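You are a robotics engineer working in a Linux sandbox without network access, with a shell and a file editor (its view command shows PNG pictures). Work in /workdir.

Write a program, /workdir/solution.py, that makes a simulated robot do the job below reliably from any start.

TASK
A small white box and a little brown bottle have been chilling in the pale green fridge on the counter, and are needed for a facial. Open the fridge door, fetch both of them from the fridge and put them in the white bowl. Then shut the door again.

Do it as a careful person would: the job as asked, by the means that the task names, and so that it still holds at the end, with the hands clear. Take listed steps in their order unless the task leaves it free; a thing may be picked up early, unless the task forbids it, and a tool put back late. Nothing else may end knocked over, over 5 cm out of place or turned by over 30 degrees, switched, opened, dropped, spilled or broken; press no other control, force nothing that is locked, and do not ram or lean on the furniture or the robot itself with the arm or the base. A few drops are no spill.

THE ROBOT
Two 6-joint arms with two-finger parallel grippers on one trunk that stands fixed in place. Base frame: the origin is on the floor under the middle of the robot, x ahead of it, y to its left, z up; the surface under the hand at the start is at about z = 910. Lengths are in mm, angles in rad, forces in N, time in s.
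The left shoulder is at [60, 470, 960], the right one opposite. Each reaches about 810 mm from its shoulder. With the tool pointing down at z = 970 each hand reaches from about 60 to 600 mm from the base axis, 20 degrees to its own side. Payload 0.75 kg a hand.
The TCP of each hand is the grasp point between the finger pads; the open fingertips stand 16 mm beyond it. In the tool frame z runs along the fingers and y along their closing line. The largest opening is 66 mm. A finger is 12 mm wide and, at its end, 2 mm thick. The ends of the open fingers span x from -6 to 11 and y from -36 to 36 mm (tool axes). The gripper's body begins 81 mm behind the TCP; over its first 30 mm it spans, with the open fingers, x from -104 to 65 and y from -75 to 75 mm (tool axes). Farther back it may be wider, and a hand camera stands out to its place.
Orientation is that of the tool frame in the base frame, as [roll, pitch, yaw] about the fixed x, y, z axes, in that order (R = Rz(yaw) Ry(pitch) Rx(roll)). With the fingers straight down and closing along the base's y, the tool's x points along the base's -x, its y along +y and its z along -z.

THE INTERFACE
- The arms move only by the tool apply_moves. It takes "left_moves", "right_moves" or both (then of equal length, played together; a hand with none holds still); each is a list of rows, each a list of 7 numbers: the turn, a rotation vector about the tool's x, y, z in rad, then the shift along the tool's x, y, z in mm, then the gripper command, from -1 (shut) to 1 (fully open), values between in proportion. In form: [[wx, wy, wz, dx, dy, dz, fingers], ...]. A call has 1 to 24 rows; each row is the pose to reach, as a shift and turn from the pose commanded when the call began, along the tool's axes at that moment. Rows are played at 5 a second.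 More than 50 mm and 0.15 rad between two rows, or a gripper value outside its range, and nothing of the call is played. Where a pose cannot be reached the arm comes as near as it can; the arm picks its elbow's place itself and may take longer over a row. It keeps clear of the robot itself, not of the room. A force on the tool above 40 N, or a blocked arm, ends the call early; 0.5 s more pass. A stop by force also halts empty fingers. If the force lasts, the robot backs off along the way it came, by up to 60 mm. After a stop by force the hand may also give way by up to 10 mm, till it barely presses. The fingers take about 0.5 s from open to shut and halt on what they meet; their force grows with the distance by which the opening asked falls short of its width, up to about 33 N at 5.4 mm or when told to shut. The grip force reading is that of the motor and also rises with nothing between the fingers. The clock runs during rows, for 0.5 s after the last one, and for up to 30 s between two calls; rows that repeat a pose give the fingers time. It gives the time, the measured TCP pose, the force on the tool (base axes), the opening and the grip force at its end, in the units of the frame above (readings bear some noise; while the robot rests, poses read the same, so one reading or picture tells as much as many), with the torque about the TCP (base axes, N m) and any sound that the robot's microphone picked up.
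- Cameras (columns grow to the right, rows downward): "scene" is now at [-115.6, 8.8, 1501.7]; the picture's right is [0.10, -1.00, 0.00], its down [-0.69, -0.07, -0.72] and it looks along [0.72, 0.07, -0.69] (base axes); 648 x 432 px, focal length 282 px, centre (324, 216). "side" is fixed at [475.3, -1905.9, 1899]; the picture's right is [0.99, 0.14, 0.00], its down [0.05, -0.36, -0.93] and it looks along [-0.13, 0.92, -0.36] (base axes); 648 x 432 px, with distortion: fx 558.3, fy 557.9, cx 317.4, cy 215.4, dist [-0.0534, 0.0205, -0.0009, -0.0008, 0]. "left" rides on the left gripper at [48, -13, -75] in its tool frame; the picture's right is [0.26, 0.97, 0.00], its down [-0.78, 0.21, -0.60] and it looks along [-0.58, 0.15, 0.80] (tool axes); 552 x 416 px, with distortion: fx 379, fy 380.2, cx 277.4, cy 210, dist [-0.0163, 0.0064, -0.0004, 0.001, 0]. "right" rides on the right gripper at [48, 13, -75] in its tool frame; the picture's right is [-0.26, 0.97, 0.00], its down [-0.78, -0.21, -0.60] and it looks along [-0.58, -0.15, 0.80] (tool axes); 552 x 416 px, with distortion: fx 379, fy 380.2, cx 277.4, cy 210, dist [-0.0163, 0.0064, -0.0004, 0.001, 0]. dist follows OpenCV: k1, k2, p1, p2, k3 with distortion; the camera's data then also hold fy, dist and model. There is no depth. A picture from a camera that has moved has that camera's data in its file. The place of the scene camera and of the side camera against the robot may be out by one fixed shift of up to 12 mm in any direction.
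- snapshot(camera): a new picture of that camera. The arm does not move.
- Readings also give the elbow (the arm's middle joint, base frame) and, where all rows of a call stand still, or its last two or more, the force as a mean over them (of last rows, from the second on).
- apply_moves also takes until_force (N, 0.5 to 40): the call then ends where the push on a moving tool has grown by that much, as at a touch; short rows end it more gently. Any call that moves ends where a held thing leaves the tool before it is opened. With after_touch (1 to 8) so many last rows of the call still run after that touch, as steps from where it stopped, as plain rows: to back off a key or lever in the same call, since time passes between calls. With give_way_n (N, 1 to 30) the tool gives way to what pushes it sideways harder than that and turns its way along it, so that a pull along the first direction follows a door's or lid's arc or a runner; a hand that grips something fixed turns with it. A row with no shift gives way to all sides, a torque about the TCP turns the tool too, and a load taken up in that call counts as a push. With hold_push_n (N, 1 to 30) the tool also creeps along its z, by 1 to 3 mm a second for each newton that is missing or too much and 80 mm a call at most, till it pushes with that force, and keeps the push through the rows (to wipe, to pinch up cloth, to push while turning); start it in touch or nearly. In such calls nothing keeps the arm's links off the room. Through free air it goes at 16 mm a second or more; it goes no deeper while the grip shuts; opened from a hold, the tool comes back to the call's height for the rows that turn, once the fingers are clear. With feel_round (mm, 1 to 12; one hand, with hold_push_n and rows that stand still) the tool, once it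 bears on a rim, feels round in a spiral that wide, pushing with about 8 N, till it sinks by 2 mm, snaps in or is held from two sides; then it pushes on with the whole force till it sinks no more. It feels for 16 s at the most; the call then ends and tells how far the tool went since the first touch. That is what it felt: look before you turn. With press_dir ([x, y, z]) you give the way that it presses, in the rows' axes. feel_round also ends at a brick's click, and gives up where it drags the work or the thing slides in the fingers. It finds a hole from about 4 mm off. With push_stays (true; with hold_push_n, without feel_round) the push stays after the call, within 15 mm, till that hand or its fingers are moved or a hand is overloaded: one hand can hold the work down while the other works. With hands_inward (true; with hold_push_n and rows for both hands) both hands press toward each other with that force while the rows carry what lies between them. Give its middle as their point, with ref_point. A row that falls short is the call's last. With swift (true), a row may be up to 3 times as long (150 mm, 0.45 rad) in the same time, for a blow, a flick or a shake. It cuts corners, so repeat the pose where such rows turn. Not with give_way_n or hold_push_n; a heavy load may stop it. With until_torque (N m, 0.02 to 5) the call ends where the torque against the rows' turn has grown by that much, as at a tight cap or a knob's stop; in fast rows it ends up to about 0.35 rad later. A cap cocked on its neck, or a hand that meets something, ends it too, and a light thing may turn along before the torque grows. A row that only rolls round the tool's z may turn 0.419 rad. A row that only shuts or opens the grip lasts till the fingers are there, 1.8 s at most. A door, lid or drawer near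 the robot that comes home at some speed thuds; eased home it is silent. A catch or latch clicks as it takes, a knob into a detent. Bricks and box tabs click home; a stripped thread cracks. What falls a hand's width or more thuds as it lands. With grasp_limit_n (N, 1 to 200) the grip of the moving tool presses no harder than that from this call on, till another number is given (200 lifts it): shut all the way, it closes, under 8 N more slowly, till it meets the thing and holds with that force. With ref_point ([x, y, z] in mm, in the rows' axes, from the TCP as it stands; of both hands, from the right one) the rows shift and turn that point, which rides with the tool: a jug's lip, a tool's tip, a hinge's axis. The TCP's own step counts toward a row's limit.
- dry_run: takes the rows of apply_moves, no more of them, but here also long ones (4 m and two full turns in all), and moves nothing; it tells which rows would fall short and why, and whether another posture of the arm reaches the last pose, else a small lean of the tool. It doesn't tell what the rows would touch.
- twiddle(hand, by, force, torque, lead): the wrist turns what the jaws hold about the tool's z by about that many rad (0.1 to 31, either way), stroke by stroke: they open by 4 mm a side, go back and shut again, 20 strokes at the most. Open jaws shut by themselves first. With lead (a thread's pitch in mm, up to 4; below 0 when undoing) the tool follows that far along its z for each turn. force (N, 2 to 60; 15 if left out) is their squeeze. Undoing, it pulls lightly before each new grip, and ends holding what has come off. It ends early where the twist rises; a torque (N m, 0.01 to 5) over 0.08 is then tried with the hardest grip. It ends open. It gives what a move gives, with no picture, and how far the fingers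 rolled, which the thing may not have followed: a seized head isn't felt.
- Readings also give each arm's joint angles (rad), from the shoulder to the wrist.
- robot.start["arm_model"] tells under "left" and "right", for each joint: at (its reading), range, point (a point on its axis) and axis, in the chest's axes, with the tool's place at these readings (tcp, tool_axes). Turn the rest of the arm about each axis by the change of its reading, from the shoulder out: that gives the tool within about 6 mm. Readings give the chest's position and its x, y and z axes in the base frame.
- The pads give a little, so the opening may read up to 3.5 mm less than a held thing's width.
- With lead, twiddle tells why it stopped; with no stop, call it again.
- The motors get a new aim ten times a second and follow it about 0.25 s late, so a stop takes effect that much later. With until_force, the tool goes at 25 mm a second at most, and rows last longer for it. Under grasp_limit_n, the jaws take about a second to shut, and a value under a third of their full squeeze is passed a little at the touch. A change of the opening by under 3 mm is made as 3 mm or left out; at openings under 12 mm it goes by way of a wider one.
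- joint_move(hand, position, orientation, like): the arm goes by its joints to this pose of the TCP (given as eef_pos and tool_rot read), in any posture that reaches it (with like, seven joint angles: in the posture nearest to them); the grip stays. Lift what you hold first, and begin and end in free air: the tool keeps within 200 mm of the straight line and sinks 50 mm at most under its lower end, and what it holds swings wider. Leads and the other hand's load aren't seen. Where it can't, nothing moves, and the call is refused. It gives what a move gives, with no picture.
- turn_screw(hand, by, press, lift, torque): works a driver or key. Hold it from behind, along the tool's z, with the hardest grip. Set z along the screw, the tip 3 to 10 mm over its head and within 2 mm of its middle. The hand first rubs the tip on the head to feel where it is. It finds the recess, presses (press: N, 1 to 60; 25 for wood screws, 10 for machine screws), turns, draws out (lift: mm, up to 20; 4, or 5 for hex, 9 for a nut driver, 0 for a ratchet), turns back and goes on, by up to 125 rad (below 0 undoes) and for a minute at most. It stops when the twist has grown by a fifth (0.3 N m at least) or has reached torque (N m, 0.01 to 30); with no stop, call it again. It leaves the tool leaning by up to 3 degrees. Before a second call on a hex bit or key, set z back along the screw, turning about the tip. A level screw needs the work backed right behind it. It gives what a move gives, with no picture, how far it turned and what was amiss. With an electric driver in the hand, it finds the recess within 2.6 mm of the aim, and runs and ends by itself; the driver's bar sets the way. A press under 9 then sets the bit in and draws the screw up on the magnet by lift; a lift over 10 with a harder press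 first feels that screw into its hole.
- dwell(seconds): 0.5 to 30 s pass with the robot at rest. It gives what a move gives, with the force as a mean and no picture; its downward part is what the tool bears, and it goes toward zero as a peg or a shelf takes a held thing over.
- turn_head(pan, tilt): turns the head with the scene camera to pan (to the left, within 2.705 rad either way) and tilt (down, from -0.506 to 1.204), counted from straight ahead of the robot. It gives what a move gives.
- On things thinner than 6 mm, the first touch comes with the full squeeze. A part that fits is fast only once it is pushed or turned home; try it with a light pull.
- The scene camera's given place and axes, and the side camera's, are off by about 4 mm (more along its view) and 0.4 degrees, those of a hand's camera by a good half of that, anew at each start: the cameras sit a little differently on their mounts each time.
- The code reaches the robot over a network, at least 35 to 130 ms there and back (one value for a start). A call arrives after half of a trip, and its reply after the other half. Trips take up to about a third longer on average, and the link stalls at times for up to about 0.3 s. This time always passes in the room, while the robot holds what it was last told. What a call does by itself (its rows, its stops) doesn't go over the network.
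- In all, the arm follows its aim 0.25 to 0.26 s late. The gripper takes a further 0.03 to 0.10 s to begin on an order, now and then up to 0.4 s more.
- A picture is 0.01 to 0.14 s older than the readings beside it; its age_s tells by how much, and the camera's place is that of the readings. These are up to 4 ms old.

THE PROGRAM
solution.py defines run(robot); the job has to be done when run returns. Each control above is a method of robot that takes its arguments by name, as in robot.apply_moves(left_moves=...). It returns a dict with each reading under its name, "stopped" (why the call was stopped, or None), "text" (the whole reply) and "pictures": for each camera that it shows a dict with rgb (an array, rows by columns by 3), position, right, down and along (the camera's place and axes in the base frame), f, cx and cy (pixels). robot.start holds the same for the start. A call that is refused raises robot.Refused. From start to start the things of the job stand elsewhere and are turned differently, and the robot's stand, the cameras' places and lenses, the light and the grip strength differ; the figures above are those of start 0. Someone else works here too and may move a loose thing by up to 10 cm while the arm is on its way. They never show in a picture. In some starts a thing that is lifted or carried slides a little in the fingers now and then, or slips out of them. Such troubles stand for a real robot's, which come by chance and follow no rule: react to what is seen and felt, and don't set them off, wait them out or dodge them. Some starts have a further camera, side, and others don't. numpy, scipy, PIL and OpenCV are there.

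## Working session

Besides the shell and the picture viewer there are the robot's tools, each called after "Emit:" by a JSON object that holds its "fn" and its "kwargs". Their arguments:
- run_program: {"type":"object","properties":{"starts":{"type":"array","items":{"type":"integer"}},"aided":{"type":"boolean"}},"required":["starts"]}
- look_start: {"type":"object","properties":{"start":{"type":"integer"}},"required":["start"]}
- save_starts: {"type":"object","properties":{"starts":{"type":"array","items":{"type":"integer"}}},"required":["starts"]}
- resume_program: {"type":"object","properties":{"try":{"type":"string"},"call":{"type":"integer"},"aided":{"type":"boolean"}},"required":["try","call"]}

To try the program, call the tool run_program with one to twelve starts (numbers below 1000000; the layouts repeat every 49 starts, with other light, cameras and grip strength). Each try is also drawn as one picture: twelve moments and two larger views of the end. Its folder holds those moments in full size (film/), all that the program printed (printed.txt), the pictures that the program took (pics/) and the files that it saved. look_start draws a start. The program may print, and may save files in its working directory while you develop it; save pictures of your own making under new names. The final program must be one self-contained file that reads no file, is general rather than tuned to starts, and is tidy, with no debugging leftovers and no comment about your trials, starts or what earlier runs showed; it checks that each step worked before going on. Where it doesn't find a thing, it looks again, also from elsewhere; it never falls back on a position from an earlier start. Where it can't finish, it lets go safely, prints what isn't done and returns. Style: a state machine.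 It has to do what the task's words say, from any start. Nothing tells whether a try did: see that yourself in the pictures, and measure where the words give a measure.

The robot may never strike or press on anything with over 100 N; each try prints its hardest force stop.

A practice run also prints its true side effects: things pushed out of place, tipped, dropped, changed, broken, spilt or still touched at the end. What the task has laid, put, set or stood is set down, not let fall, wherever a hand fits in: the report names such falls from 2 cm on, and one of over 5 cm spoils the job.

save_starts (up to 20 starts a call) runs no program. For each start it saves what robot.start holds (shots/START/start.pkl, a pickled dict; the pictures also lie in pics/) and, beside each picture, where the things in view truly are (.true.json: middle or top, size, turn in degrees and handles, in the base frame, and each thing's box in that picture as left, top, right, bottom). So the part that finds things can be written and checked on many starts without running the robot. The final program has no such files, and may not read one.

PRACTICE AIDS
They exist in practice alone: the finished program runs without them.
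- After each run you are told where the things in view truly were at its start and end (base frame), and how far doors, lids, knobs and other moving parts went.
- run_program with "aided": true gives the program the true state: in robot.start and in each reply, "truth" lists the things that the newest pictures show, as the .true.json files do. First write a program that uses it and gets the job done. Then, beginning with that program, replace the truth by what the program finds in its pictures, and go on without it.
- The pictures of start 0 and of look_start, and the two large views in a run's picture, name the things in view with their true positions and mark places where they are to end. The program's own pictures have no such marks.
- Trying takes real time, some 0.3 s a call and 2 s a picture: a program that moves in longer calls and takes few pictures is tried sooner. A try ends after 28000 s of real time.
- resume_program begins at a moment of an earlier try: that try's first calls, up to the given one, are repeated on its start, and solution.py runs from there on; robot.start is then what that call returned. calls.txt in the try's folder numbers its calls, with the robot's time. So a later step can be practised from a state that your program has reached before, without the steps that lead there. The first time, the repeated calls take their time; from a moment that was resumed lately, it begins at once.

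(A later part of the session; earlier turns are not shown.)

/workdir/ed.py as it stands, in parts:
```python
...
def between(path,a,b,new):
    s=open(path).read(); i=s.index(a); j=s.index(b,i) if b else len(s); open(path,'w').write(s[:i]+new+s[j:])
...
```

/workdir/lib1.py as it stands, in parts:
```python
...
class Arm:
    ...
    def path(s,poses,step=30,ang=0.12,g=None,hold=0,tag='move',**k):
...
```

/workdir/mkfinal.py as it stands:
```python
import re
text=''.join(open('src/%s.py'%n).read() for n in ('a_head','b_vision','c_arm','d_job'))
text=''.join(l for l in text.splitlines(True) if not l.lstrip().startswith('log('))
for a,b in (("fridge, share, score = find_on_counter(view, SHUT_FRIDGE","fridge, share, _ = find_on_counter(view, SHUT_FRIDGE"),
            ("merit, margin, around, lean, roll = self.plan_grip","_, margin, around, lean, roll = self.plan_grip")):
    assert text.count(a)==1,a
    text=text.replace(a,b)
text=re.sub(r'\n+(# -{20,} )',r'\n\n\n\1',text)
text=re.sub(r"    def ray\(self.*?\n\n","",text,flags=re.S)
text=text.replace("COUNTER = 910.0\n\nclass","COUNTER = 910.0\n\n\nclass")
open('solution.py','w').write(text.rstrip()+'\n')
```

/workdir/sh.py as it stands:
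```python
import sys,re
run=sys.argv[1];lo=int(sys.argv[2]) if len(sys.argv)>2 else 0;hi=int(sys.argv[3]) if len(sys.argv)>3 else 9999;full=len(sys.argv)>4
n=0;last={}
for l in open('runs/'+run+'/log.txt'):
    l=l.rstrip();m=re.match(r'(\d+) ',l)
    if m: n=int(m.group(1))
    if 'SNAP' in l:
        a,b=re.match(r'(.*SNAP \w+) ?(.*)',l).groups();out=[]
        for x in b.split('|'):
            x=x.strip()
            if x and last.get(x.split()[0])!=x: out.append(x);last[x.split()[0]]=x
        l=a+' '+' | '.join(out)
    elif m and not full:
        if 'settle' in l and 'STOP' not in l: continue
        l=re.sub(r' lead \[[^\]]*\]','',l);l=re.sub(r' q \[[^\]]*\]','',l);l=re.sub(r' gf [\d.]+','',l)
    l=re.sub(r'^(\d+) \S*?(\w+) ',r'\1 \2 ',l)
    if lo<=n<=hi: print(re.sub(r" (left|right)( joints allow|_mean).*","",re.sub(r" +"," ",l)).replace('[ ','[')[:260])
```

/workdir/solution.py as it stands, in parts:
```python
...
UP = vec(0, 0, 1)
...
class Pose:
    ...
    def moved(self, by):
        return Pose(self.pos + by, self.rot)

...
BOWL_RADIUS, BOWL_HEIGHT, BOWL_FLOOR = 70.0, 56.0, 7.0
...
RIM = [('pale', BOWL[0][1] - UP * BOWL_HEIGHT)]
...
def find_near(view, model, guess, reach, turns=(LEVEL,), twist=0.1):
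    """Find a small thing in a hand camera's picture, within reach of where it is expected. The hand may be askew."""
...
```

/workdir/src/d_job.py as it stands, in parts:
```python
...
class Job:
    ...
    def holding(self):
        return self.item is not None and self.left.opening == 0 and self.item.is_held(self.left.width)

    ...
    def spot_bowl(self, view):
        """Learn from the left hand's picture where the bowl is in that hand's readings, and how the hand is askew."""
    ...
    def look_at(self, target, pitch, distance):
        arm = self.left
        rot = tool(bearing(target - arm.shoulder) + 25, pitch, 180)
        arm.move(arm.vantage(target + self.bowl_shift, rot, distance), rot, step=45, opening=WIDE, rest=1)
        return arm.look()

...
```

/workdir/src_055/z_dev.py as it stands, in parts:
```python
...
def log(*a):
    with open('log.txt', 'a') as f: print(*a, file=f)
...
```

Emit:
{"fn": "run_program", "kwargs": {"starts": [1450,1186,436,29,10,44,1289,1561], "aided": true}}

```text
start 1450: the program ran to its end; ended at 166 s after 144 calls; force stops 0; side effects: none; picture: runs/059_start1450/film.png
truly, at the start (base frame, mm): skincare fridge door middle [513.0, -99.0, 1070.0], turned to 0.0 degrees (shut 0.0, open 115.0); manicure soak bowl middle [405.0, 193.0, 938.0], turned -114.0 degrees; coconut oil bottle middle [480.0, 460.0, 979.0], turned -90.0 degrees; almond oil bottle middle [480.0, 560.0, 979.0], turned -90.0 degrees; cooling globe middle [450.0, 360.0, 972.0], turned 90.0 degrees; teal wax pot middle [450.0, 680.0, 954.0], turned 90.0 degrees; cooling globe middle [570.0, 360.0, 972.0], turned 90.0 degrees; skincare fridge power switch middle [580.0, -239.0, 960.0], turned to -10.0 degrees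 (shut -10.0, open 10.0); massage oil warmer power switch middle [676.0, 505.0, 945.0], turned to -10.0 degrees (shut -10.0, open 10.0); jade roller stone middle [600.0, 245.0, 921.0], turned to 1.6 degrees (shut 0.0, open 360.0); skincare fridge middle [670.0, -100.0, 1065.0], turned -90.0 degrees
truly, at the end (base frame, mm): skincare fridge door middle [509.0, -90.0, 1070.0], turned to 0.0 degrees (shut 0.0, open 115.0); lavender oil bottle middle [426.0, 188.0, 961.0], turned 95.0 degrees; manicure soak bowl middle [405.0, 193.0, 938.0], turned -114.0 degrees; eye gel box middle [390.0, 184.0, 966.0], turned 117.0 degrees; coconut oil bottle middle [480.0, 460.0, 979.0], turned -90.0 degrees; cooling globe middle [450.0, 360.0, 972.0], turned 90.0 degrees; almond oil bottle middle [480.0, 560.0, 979.0], turned -90.0 degrees; teal wax pot middle [450.0, 680.0, 954.0], turned 90.0 degrees; cooling globe middle [570.0, 360.0, 972.0], turned 90.0 degrees; skincare fridge power switch middle [571.0, -232.0, 960.0], turned to -10.0 degrees (shut -10.0, open 10.0)
truly, parts that move: skincare fridge door turns from 0 (shut) to 115 (open) degrees: 0 at the start, 0 to 96.4 on the way, 0 at the end; skincare fridge power switch turns from -10 (shut) to 10 (open) degrees: -10 at the start, -10 to -10 on the way, -10 at the end; massage oil warmer power switch turns from -10 (shut) to 10 (open) degrees: -10 at the start, -10 to -10 on the way, -10 at the end; jade roller stone turns from 0 (shut) to 360 (open) degrees: 1.6 at the start, 1.6 to 1.6 on the way, 1.6 at the end
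Both are in the bowl and the door is shut.

start 1186: the program ran to its end; ended at 179 s after 152 calls; force stops 0; side effects: none; picture: runs/059_start1186/film.png
truly, at the start (base frame, mm): skincare fridge door middle [463.0, -149.0, 1070.0], turned to 0.0 degrees (shut 0.0, open 115.0); manicure soak bowl middle [345.0, 131.0, 938.0], turned 146.0 degrees; almond oil bottle middle [430.0, 510.0, 979.0], turned -90.0 degrees; coconut oil bottle middle [430.0, 410.0, 979.0], turned -90.0 degrees; cooling globe middle [400.0, 310.0, 972.0], turned 90.0 degrees; teal wax pot middle [400.0, 630.0, 954.0], turned 90.0 degrees; skincare fridge power switch middle [530.0, -289.0, 960.0], turned to -10.0 degrees (shut -10.0, open 10.0); cooling globe middle [520.0, 310.0, 972.0], turned 90.0 degrees; skincare fridge middle [620.0, -150.0, 1065.0], turned -90.0 degrees; massage oil warmer power switch middle [626.0, 455.0, 945.0], turned to -10.0 degrees (shut -10.0, open 10.0); massage oil warmer middle [680.0, 450.0, 965.0], turned -90.0 degrees
truly, at the end (base frame, mm): skincare fridge door middle [462.0, -147.0, 1070.0], turned to 0.0 degrees (shut 0.0, open 115.0); lavender oil bottle middle [365.0, 122.0, 961.0], turned 85.0 degrees; manicure soak bowl middle [345.0, 131.0, 938.0], turned 146.0 degrees; eye gel box middle [334.0, 147.0, 966.0], turned 112.0 degrees; coconut oil bottle middle [430.0, 410.0, 979.0], turned -90.0 degrees; almond oil bottle middle [430.0, 510.0, 979.0], turned -90.0 degrees; cooling globe middle [400.0, 310.0, 972.0], turned 90.0 degrees; teal wax pot middle [400.0, 630.0, 954.0], turned 90.0 degrees; cooling globe middle [520.0, 310.0, 972.0], turned 90.0 degrees; massage oil warmer power switch middle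 [626.0, 455.0, 945.0], turned to -10.0 degrees (shut -10.0, open 10.0)
truly, parts that move: skincare fridge door turns from 0 (shut) to 115 (open) degrees: 0 at the start, 0 to 92.8 on the way, 0 at the end; skincare fridge power switch turns from -10 (shut) to 10 (open) degrees: -10 at the start, -10 to -10 on the way, -10 at the end; massage oil warmer power switch turns from -10 (shut) to 10 (open) degrees: -10 at the start, -10 to -10 on the way, -10 at the end; jade roller stone turns from 0 (shut) to 360 (open) degrees: 1.6 at the start, 1.6 to 1.6 on the way, 1.6 at the end
Both are in the bowl and the door is shut.

start 436: the program ran to its end; ended at 179 s after 153 calls; force stops 4, the hardest at 40 N; side effects: none; picture: runs/059_start436/film.png
truly, at the start (base frame, mm): skincare fridge door middle [513.0, -99.0, 1070.0], turned to 0.0 degrees (shut 0.0, open 115.0); manicure soak bowl middle [376.0, 141.0, 938.0], turned -4.0 degrees; coconut oil bottle middle [480.0, 460.0, 979.0], turned -90.0 degrees; almond oil bottle middle [480.0, 560.0, 979.0], turned -90.0 degrees; cooling globe middle [450.0, 360.0, 972.0], turned 90.0 degrees; teal wax pot middle [450.0, 680.0, 954.0], turned 90.0 degrees; cooling globe middle [570.0, 360.0, 972.0], turned 90.0 degrees; skincare fridge middle [670.0, -100.0, 1065.0], turned -90.0 degrees; massage oil warmer power switch middle [676.0, 505.0, 945.0], turned to -10.0 degrees (shut -10.0, open 10.0)
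truly, at the end (base frame, mm): skincare fridge door middle [513.0, -100.0, 1070.0], turned to 0.0 degrees (shut 0.0, open 115.0); lavender oil bottle middle [413.0, 142.0, 960.0], turned 94.0 degrees; manicure soak bowl middle [385.0, 141.0, 938.0], turned 0.0 degrees; eye gel box middle [369.0, 136.0, 966.0], turned 108.0 degrees; coconut oil bottle middle [480.0, 460.0, 979.0], turned -90.0 degrees; cooling globe middle [450.0, 360.0, 972.0], turned 90.0 degrees; almond oil bottle middle [480.0, 560.0, 979.0], turned -90.0 degrees; teal wax pot middle [450.0, 680.0, 954.0], turned 90.0 degrees; cooling globe middle [570.0, 360.0, 972.0], turned 90.0 degrees; skincare fridge power switch middle [581.0, -239.0, 960.0], turned to -10.0 degrees (shut -10.0, open 10.0)
truly, parts that move: skincare fridge door turns from 0 (shut) to 115 (open) degrees: 0 at the start, 0 to 96.6 on the way, 0 at the end; massage oil warmer power switch turns from -10 (shut) to 10 (open) degrees: -10 at the start, -10 to -10 on the way, -10 at the end; jade roller stone turns from 0 (shut) to 360 (open) degrees: 1.6 at the start, 1.6 to 1.6 on the way, 1.6 at the end; skincare fridge power switch turns from -10 (shut) to 10 (open) degrees: -10 at the start, -10 to -10 on the way, -10 at the end
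Both are in the bowl and the door is shut.

start 29: the program ran to its end; ended at 173 s after 148 calls; force stops 0; side effects: none; picture: runs/059_start29/film.png
truly, at the start (base frame, mm): skincare fridge door middle [513.0, -99.0, 1070.0], turned to 0.0 degrees (shut 0.0, open 115.0); manicure soak bowl middle [405.0, 193.0, 938.0], turned -114.0 degrees; coconut oil bottle middle [480.0, 460.0, 979.0], turned -90.0 degrees; almond oil bottle middle [480.0, 560.0, 979.0], turned -90.0 degrees; cooling globe middle [450.0, 360.0, 972.0], turned 90.0 degrees; teal wax pot middle [450.0, 680.0, 954.0], turned 90.0 degrees; cooling globe middle [570.0, 360.0, 972.0], turned 90.0 degrees; skincare fridge middle [670.0, -100.0, 1065.0], turned -90.0 degrees; massage oil warmer power switch middle [676.0, 505.0, 945.0], turned to -10.0 degrees (shut -10.0, open 10.0); jade roller stone middle [600.0, 245.0, 921.0], turned to 1.6 degrees (shut 0.0, open 360.0)
truly, at the end (base frame, mm): skincare fridge door middle [505.0, -82.0, 1070.0], turned to 0.0 degrees (shut 0.0, open 115.0); lavender oil bottle middle [428.0, 189.0, 961.0], turned 93.0 degrees; manicure soak bowl middle [405.0, 193.0, 938.0], turned -114.0 degrees; eye gel box middle [389.0, 186.0, 966.0], turned 111.0 degrees; coconut oil bottle middle [480.0, 460.0, 979.0], turned -90.0 degrees; cooling globe middle [450.0, 360.0, 972.0], turned 90.0 degrees; almond oil bottle middle [480.0, 560.0, 979.0], turned -90.0 degrees; teal wax pot middle [450.0, 680.0, 954.0], turned 90.0 degrees; cooling globe middle [570.0, 360.0, 972.0], turned 90.0 degrees
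truly, parts that move: skincare fridge door turns from 0 (shut) to 115 (open) degrees: 0 at the start, 0 to 100.6 on the way, 0 at the end; massage oil warmer power switch turns from -10 (shut) to 10 (open) degrees: -10 at the start, -10 to -10 on the way, -10 at the end; jade roller stone turns from 0 (shut) to 360 (open) degrees: 1.6 at the start, 1.6 to 1.6 on the way, 1.6 at the end; skincare fridge power switch turns from -10 (shut) to 10 (open) degrees: -10 at the start, -10 to -10 on the way, -10 at the end
Both are in the bowl and the door is shut.

start 10: the program ran to its end; ended at 173 s after 139 calls; force stops 0; side effects: none; picture: runs/059_start10/film.png
truly, at the start (base frame, mm): skincare fridge door middle [463.0, -149.0, 1070.0], turned to 0.0 degrees (shut 0.0, open 115.0); manicure soak bowl middle [345.0, 131.0, 938.0], turned 146.0 degrees; almond oil bottle middle [430.0, 510.0, 979.0], turned -90.0 degrees; coconut oil bottle middle [430.0, 410.0, 979.0], turned -90.0 degrees; cooling globe middle [400.0, 310.0, 972.0], turned 90.0 degrees; teal wax pot middle [400.0, 630.0, 954.0], turned 90.0 degrees; skincare fridge power switch middle [530.0, -289.0, 960.0], turned to -10.0 degrees (shut -10.0, open 10.0); cooling globe middle [520.0, 310.0, 972.0], turned 90.0 degrees; skincare fridge middle [620.0, -150.0, 1065.0], turned -90.0 degrees; massage oil warmer power switch middle [626.0, 455.0, 945.0], turned to -10.0 degrees (shut -10.0, open 10.0); massage oil warmer middle [680.0, 450.0, 965.0], turned -90.0 degrees
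truly, at the end (base frame, mm): skincare fridge door middle [458.0, -143.0, 1070.0], turned to 0.0 degrees (shut 0.0, open 115.0); lavender oil bottle middle [365.0, 124.0, 961.0], turned 88.0 degrees; manicure soak bowl middle [345.0, 131.0, 938.0], turned 146.0 degrees; eye gel box middle [323.0, 127.0, 966.0], turned 105.0 degrees; coconut oil bottle middle [430.0, 410.0, 979.0], turned -90.0 degrees; almond oil bottle middle [430.0, 510.0, 979.0], turned -90.0 degrees; cooling globe middle [400.0, 310.0, 972.0], turned 90.0 degrees; teal wax pot middle [400.0, 630.0, 954.0], turned 90.0 degrees; cooling globe middle [520.0, 310.0, 972.0], turned 90.0 degrees; massage oil warmer power switch middle [626.0, 455.0, 945.0], turned to -10.0 degrees (shut -10.0, open 10.0)
truly, parts that move: skincare fridge door turns from 0 (shut) to 115 (open) degrees: 0 at the start, 0 to 98.5 on the way, 0 at the end; skincare fridge power switch turns from -10 (shut) to 10 (open) degrees: -10 at the start, -10 to -10 on the way, -10 at the end; massage oil warmer power switch turns from -10 (shut) to 10 (open) degrees: -10 at the start, -10 to -10 on the way, -10 at the end; jade roller stone turns from 0 (shut) to 360 (open) degrees: 1.6 at the start, 1.6 to 1.6 on the way, 1.6 at the end
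Both are in the bowl and the door is shut.

start 44: the program ran to its end; ended at 176 s after 149 calls; force stops 0; side effects: none; picture: runs/059_start44/film.png
truly, at the start (base frame, mm): skincare fridge door middle [513.0, -99.0, 1070.0], turned to 0.0 degrees (shut 0.0, open 115.0); manicure soak bowl middle [376.0, 141.0, 938.0], turned -4.0 degrees; coconut oil bottle middle [480.0, 460.0, 979.0], turned -90.0 degrees; almond oil bottle middle [480.0, 560.0, 979.0], turned -90.0 degrees; cooling globe middle [450.0, 360.0, 972.0], turned 90.0 degrees; teal wax pot middle [450.0, 680.0, 954.0], turned 90.0 degrees; cooling globe middle [570.0, 360.0, 972.0], turned 90.0 degrees; skincare fridge middle [670.0, -100.0, 1065.0], turned -90.0 degrees; massage oil warmer power switch middle [676.0, 505.0, 945.0], turned to -10.0 degrees (shut -10.0, open 10.0); jade roller stone middle [600.0, 245.0, 921.0], turned to 1.6 degrees (shut 0.0, open 360.0)
truly, at the end (base frame, mm): skincare fridge door middle [512.0, -98.0, 1070.0], turned to 0.0 degrees (shut 0.0, open 115.0); lavender oil bottle middle [399.0, 136.0, 960.0], turned 88.0 degrees; manicure soak bowl middle [375.0, 143.0, 938.0], turned -4.0 degrees; eye gel box middle [356.0, 138.0, 966.0], turned 108.0 degrees; coconut oil bottle middle [480.0, 460.0, 979.0], turned -90.0 degrees; cooling globe middle [450.0, 360.0, 972.0], turned 90.0 degrees; almond oil bottle middle [480.0, 560.0, 979.0], turned -90.0 degrees; teal wax pot middle [450.0, 680.0, 954.0], turned 90.0 degrees; cooling globe middle [570.0, 360.0, 972.0], turned 90.0 degrees; skincare fridge power switch middle [579.0, -238.0, 960.0], turned to -10.0 degrees (shut -10.0, open 10.0)
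truly, parts that move: skincare fridge door turns from 0 (shut) to 115 (open) degrees: 0 at the start, 0 to 98.2 on the way, 0 at the end; massage oil warmer power switch turns from -10 (shut) to 10 (open) degrees: -10 at the start, -10 to -10 on the way, -10 at the end; jade roller stone turns from 0 (shut) to 360 (open) degrees: 1.6 at the start, 1.6 to 1.6 on the way, 1.6 at the end; skincare fridge power switch turns from -10 (shut) to 10 (open) degrees: -10 at the start, -10 to -10 on the way, -10 at the end
Both are in the bowl and the door is shut.

start 1289: the program ran to its end; ended at 197 s after 170 calls; force stops 0; side effects: none; picture: runs/059_start1289/film.png
truly, at the start (base frame, mm): skincare fridge door middle [513.0, -49.0, 1070.0], turned to 0.0 degrees (shut 0.0, open 115.0); manicure soak bowl middle [378.0, 132.0, 938.0], turned 133.0 degrees; coconut oil bottle middle [480.0, 510.0, 979.0], turned -90.0 degrees; cooling globe middle [450.0, 410.0, 972.0], turned 90.0 degrees; almond oil bottle middle [480.0, 610.0, 979.0], turned -90.0 degrees; skincare fridge power switch middle [580.0, -189.0, 960.0], turned to -10.0 degrees (shut -10.0, open 10.0); cooling globe middle [570.0, 410.0, 972.0], turned 90.0 degrees; teal wax pot middle [450.0, 730.0, 954.0], turned 90.0 degrees; skincare fridge middle [670.0, -50.0, 1065.0], turned -90.0 degrees; jade roller stone middle [600.0, 295.0, 921.0], turned to 1.6 degrees (shut 0.0, open 360.0)
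truly, at the end (base frame, mm): skincare fridge door middle [512.0, -49.0, 1070.0], turned to 0.0 degrees (shut 0.0, open 115.0); lavender oil bottle middle [394.0, 119.0, 961.0], turned 79.0 degrees; manicure soak bowl middle [375.0, 136.0, 938.0], turned 132.0 degrees; eye gel box middle [358.0, 142.0, 966.0], turned 73.0 degrees; cooling globe middle [450.0, 410.0, 972.0], turned 90.0 degrees; coconut oil bottle middle [480.0, 510.0, 979.0], turned -90.0 degrees; almond oil bottle middle [480.0, 610.0, 979.0], turned -90.0 degrees; cooling globe middle [570.0, 410.0, 972.0], turned 90.0 degrees; teal wax pot middle [450.0, 730.0, 954.0], turned 90.0 degrees
truly, parts that move: skincare fridge door turns from 0 (shut) to 115 (open) degrees: 0 at the start, 0 to 100.2 on the way, 0 at the end; skincare fridge power switch turns from -10 (shut) to 10 (open) degrees: -10 at the start, -10 to -10 on the way, -10 at the end; jade roller stone turns from 0 (shut) to 360 (open) degrees: 1.6 at the start, 1.6 to 1.6 on the way, 1.6 at the end
Both are in the bowl and the door is shut.

start 1561: the program ran to its end; ended at 172 s after 147 calls; force stops 0; side effects: none; picture: runs/059_start1561/film.png
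truly, at the start (base frame, mm): skincare fridge door middle [463.0, -49.0, 1070.0], turned to 0.0 degrees (shut 0.0, open 115.0); manicure soak bowl middle [329.0, 162.0, 938.0], turned -165.0 degrees; coconut oil bottle middle [430.0, 510.0, 979.0], turned -90.0 degrees; cooling globe middle [400.0, 410.0, 972.0], turned 90.0 degrees; almond oil bottle middle [430.0, 610.0, 979.0], turned -90.0 degrees; cooling globe middle [520.0, 410.0, 972.0], turned 90.0 degrees; teal wax pot middle [400.0, 730.0, 954.0], turned 90.0 degrees; skincare fridge middle [620.0, -50.0, 1065.0], turned -90.0 degrees; jade roller stone middle [550.0, 295.0, 921.0], turned to 1.6 degrees (shut 0.0, open 360.0); massage oil warmer power switch middle [626.0, 555.0, 945.0], turned to -10.0 degrees (shut -10.0, open 10.0); jade roller middle [550.0, 233.0, 918.0], turned 180.0 degrees; massage oil warmer middle [680.0, 550.0, 965.0], turned -90.0 degrees
truly, at the end (base frame, mm): skincare fridge door middle [462.0, -50.0, 1070.0], turned to 0.0 degrees (shut 0.0, open 115.0); lavender oil bottle middle [348.0, 153.0, 961.0], turned 83.0 degrees; manicure soak bowl middle [329.0, 162.0, 938.0], turned -165.0 degrees; eye gel box middle [310.0, 166.0, 966.0], turned 74.0 degrees; coconut oil bottle middle [430.0, 510.0, 979.0], turned -90.0 degrees; cooling globe middle [400.0, 410.0, 972.0], turned 90.0 degrees; almond oil bottle middle [430.0, 610.0, 979.0], turned -90.0 degrees; cooling globe middle [520.0, 410.0, 972.0], turned 90.0 degrees; teal wax pot middle [400.0, 730.0, 954.0], turned 90.0 degrees; jade roller stone middle [550.0, 295.0, 921.0], turned to 1.6 degrees (shut 0.0, open 360.0)
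truly, parts that move: skincare fridge door turns from 0 (shut) to 115 (open) degrees: 0 at the start, 0 to 95.8 on the way, 0 at the end; jade roller stone turns from 0 (shut) to 360 (open) degrees: 1.6 at the start, 1.6 to 1.6 on the way, 1.6 at the end; massage oil warmer power switch turns from -10 (shut) to 10 (open) degrees: -10 at the start, -10 to -10 on the way, -10 at the end; skincare fridge power switch turns from -10 (shut) to 10 (open) degrees: -10 at the start, -10 to -10 on the way, -10 at the end
Both are in the bowl and the door is shut.
```

```bash
cd /workdir && python3 sh.py 059_start436 0 999 | grep -n "bowl \[\|spot_bowl\|held\|rest\|^==\|STOP" | cut -c1-200 | head -50
```

```text
1:== survey
4:4 overview SNAP scene door [513, -99, 1070] 0.0 | bowl [376, 141, 938] -4.0 | fridge [670, -100, 1065] -90.0
6: see_bowl [375.3 132.5 910. ] q1.00 s0.70
10: see_bowl [374.9 132.6 910. ] q0.97 s0.52
12: spot_bowl [0.6 8.6 4.6] [-1.2 0.1 0. ] q0.99
15:== clear_way
17:== open_door
57:35 draw_steadily l t35 at [468.8 12.4 1062. ] err [26.8 12. -0.8] F [6.9 -7.8 2.8] w 11.9 STOP stopped in row 1 (left hand): the force on the tool passed its limit at 40 N (the readings are from af
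63:38 draw_steadily l t38 at [462.8 11.6 1062. ] err [25.3 14.6 -0.8] F [-2.8 1.6 -0.3] w 11.9 STOP stopped in row 1 (left hand): the force on the tool passed its limit at 40 N (the readings are from 
76: see_bowl [375.2 132.7 910. ] q1.00 s0.70
85: see_bowl [375.3 132.5 910. ] q1.00 s0.70
86:== clear_way
88:== open_door
108:== find_item
113: see_bowl [375.2 132.6 910. ] q1.00 s0.70
117:== pick
130:== lift
132:84 carry l t94 at [539.8 -52.3 1032.6] err [9.7 -4.5 -33.3] F [-19.8 30.7 -8.1] w 12.2 STOP stopped in row 2 (left hand): the force on the tool passed its limit at 40 N (the readings are from afte
133:85 carry l t95 at [538.5 -49.8 1039.3] err [8.4 -2. -26.6] F [-11.2 16.9 -3.3] w 12.2 STOP stopped in row 4 (left hand): the force on the tool passed its limit at 40 N (the readings are from after
136:== place
140: see_bowl [374.8 132.6 910. ] q1.00 s0.57
142: held [1.3 1.1 -7.5] [1.7 1.4 -0.7] q0.50
143: spot_bowl [34.2 14.4 -0.6] [-4.4 7.7 -0.5] q0.61
144: rest (np.float64(4.1), np.float64(41.5), array([30.4, -11.1, 70.2]), 10)
147: see_bowl [375.2 132.7 910. ] q1.00 s0.67
149: held [4.2 1.3 -6.9] [1.3 -1.7 -2.3] q0.46
150: spot_bowl [34.2 14.4 -0.6] [-3.3 -6.5 -0. ] q0.21
151: rest (np.float64(5.0), np.float64(38.5), array([27.4, -9.3, 67.9]), 5)
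157:102 overview SNAP scene bowl [385, 141, 938] 0.0 | bottle [413, 142, 961] 94.0
158: see_bowl [383.4 133.1 910. ] q1.00 s0.56
160: spot_bowl [1.4 8.6 4.5] [-1.4 -0.1 0. ] q0.99
163:== find_item
168: see_bowl [383.6 133. 910. ] q1.00 s0.70
171:== pick
184:== lift
188:== place
192: see_bowl [383.4 132.9 910. ] q0.97 s0.56
194: held [-1.1 1.5 -10.2] [41.6 -1.5 -1.4] q0.61
195: rest (np.float64(6.0), np.float64(16.0), array([-6.3, -8.3, 91.2]), 0)
198: see_bowl [383.4 132.8 910. ] q0.97 s0.57
200: held [0.3 2.3 -8.9] [41.7 -1.9 -1.2] q0.49
201: rest (np.float64(5.9), np.float64(16.0), array([-7.9, -7. , 90.3]), 0)
208: see_bowl [383.3 133. 910. ] q1.00 s0.53
210: spot_bowl [1.4 8.6 4.7] [-1.3 0.1 0. ] q0.98
212:== find_item
217: see_bowl [383.5 133. 910. ] q0.98 s0.70
219:== clear_way
221:== shut_door
239: see_bowl [383.6 133. 910. ] q0.98 s0.70
241:== return_bowl
```

```bash
cd /workdir && python3 - <<'E'
import glob,re,numpy as np
rows=[]
for f in sorted(glob.glob('runs/0[3-5]*/log.txt')):
    last=None;prev=''
    for l in open(f):
        if l.startswith('   spot_bowl'):
            a=[float(t) for t in re.findall(r'-?\d+\.\d*',l)]
            s=np.array(a[:3]);r=np.array(a[3:6]);q=a[6]
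            if q>0.6:
                if last is not None: rows.append((prev.startswith('   held'),q,np.linalg.norm(s-last[0]),np.linalg.norm(r-last[1]),f[5:-8]))
                last=(s,r)
        prev=l
for held in (True,False):
    R=[r for r in rows if r[0]==held];d=np.array([r[2] for r in R]);print('held',held,len(R),np.percentile(d,[50,90,97,99,100]).round(1),np.percentile([r[1] for r in R],[1,5,25,50]))
    for r in sorted(R,key=lambda r:-r[2])[:10]: print('  q%.2f d%.1f rot%.1f %s'%r[1:])
print([ 'q%.2f d%.1f r%.1f'%r[1:4] for r in rows if r[0] and r[1]<0.8])
E
```

```text
held True 99 [ 4.5 14.7 30.7 34.6 38.6] [0.61  0.649 0.79  0.9  ]
  q0.70 d38.6 rot10.5 034_start180
  q0.61 d34.5 rot8.3 059_start436
  q0.69 d32.9 rot8.6 030_start118
  q0.61 d30.6 rot8.0 031_start142
  q0.63 d29.5 rot7.7 032_start142
  q0.99 d26.2 rot7.7 044_start244
  q0.70 d19.4 rot6.8 047_start5
  q0.89 d19.0 rot1.8 046_start27
  q0.77 d17.8 rot4.6 046_start11
  q0.80 d15.9 rot1.5 045_start8
held False 351 [ 1.1  8.  16.4 30.4 37.5] [0.725 0.835 0.97  1.   ]
  q0.99 d37.5 rot10.0 034_start180
  q0.99 d33.7 rot8.4 059_start436
  q0.99 d31.4 rot8.5 030_start118
  q0.99 d30.9 rot8.1 031_start142
  q0.99 d30.0 rot7.8 032_start142
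  q1.00 d27.1 rot4.2 046_start11
  q0.98 d23.1 rot1.0 043_start351
  q1.00 d22.4 rot2.2 046_start27
  q0.90 d21.2 rot0.4 043_start351
  q1.00 d20.2 rot5.9 047_start5
['q0.69 d32.9 r8.6', 'q0.61 d30.6 r8.0', 'q0.63 d29.5 r7.7', 'q0.78 d13.9 r0.9', 'q0.68 d5.7 r1.8', 'q0.70 d38.6 r10.5', 'q0.76 d14.3 r0.6', 'q0.71 d7.2 r1.0', 'q0.65 d2.3 r0.6', 'q0.78 d5.7 r0.8', 'q0.79 d4.4 r0.6', 'q0.74 d6.7 r1.0', 'q0.74 d2.5 r0.5', 'q0.71 d9.9 r6.4', 'q0.77 d17.8 r4.6', 'q0.63 d2.2 r0.6', 'q0.64 d4.4 r1.1', 'q0.76 d8.1 r0.7', 'q0.78 d4.4 r0.6', 'q0.67 d6.7 r2.5', 'q0.70 d3.7 r1.6', 'q0.79 d3.7 r1.6', 'q0.70 d19.4 r6.8', 'q0.78 d4.7 r0.7', 'q0.70 d5.9 r0.7', 'q0.61 d34.5 r8.3']
```

```bash
cd /workdir && grep -n -A9 "def spot_bowl" src/d_job.py && cat > /tmp/e.py <<'E'
import sys; sys.path.insert(0,'/workdir')
from ed import *
between(D,"    def spot_bowl(","    def look_at(",'''    def spot_bowl(self, view):
        """Learn from the left hand's picture where the bowl is in that hand's readings, and how the hand is askew.

        Past a held item only a short arc of the rim shows; an unexpected tilt of it needs better evidence.
        """
        arm, rim = self.left, self.bowl.moved(UP * BOWL_HEIGHT)
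        seen, share = find_near(view, RIM, rim.moved(self.bowl_shift), 45)
        unexpected = self.holding() and Pose(seen.pos, self.askew.T @ seen.rot).lean > 3.5
        if share < (0.8 if unexpected else 0.6):
            return None
        self.bowl_shift, self.askew = arm.pos + (seen.pos - arm.pos) @ seen.rot - rim.pos, seen.rot
        log('   spot_bowl', self.bowl_shift, Rotation.from_matrix(seen.rot).as_rotvec() * 57.3, 'q%.2f' % share)
        return seen

''')
E
python3 /tmp/e.py && cp -r src src_060 && python3 mkfinal.py && python3 -c "import solution" && cp solution.py final_060.py && diff final_056.py solution.py; python3 -c "print([n%49 for n in (2004,2038,2068,2111,2173,2229,2282,2340,2391,2448,2483,2551)])"
```

```text
484:    def spot_bowl(self, view):
485-        """Learn from the left hand's picture where the bowl is in that hand's readings, and how the hand is askew."""
486-        arm, rim = self.left, self.bowl.moved(UP * BOWL_HEIGHT)
487-        seen, share = find_near(view, RIM, rim.moved(self.bowl_shift), 45)
488-        if share > 0.6:
489-            self.bowl_shift, self.askew = arm.pos + (seen.pos - arm.pos) @ seen.rot - rim.pos, seen.rot
490-        log('   spot_bowl', self.bowl_shift, Rotation.from_matrix(seen.rot).as_rotvec() * 57.3, 'q%.2f' % share)
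491-        return seen if share > 0.6 else None
492-
493-    def look_at(self, target, pitch, distance):
610c610
<     radius, half_width, half_height = 15, 14.5, 46.5
---
>     radius, half_width, half_height, off_middle = 15, 14.5, 46.5, 25
639c639
<     radius, half_width, half_height = 22, 16.5, 52.5
---
>     radius, half_width, half_height, off_middle = 22, 16.5, 52.5, 17.5
1001c1001,1004
<         """Learn from the left hand's picture where the bowl is in that hand's readings, and how the hand is askew."""
---
>         """Learn from the left hand's picture where the bowl is in that hand's readings, and how the hand is askew.
> 
>         Past a held item only a short arc of the rim shows; an unexpected tilt of it needs better evidence.
>         """
1004,1006c1007,1011
<         if share > 0.6:
<             self.bowl_shift, self.askew = arm.pos + (seen.pos - arm.pos) @ seen.rot - rim.pos, seen.rot
<         return seen if share > 0.6 else None
---
>         unexpected = self.holding() and Pose(seen.pos, self.askew.T @ seen.rot).lean > 3.5
>         if share < (0.8 if unexpected else 0.6):
>             return None
>         self.bowl_shift, self.askew = arm.pos + (seen.pos - arm.pos) @ seen.rot - rim.pos, seen.rot
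>         return seen
1085,1086c1090,1094
<     def free_spot(self, item):
<         """Where the item is to stand, from the bowl's middle: the first in the far half, the second in the near half or beside a lying bottle."""
---
>     def free_spot(self, item, yaw):
>         """Where the item is to stand, from the bowl's middle: the first in the far half, the second in the near half or beside a lying bottle.
> 
>         The box gets a face toward the middle, since a corner would catch on the bottle.
>         """
1089c1097,1098
<             return ahead * (38 - item.radius) * (-1 if self.filled() else 1)
---
>             aslant = (yaw - bearing(ahead) + 45) % 90 - 45
>             return spin(aslant) @ ahead * item.off_middle * (-1 if self.filled() else 1)
1136c1145
<             pose = pose.moved(self.free_spot(item) * np.clip(1.3 - pose.lean / 30, 0, 1))
---
>             pose = pose.moved(self.free_spot(item, pose.yaw) * np.clip(1.3 - pose.lean / 30, 0, 1))
[44, 29, 10, 4, 17, 24, 28, 37, 39, 47, 33, 3]
```

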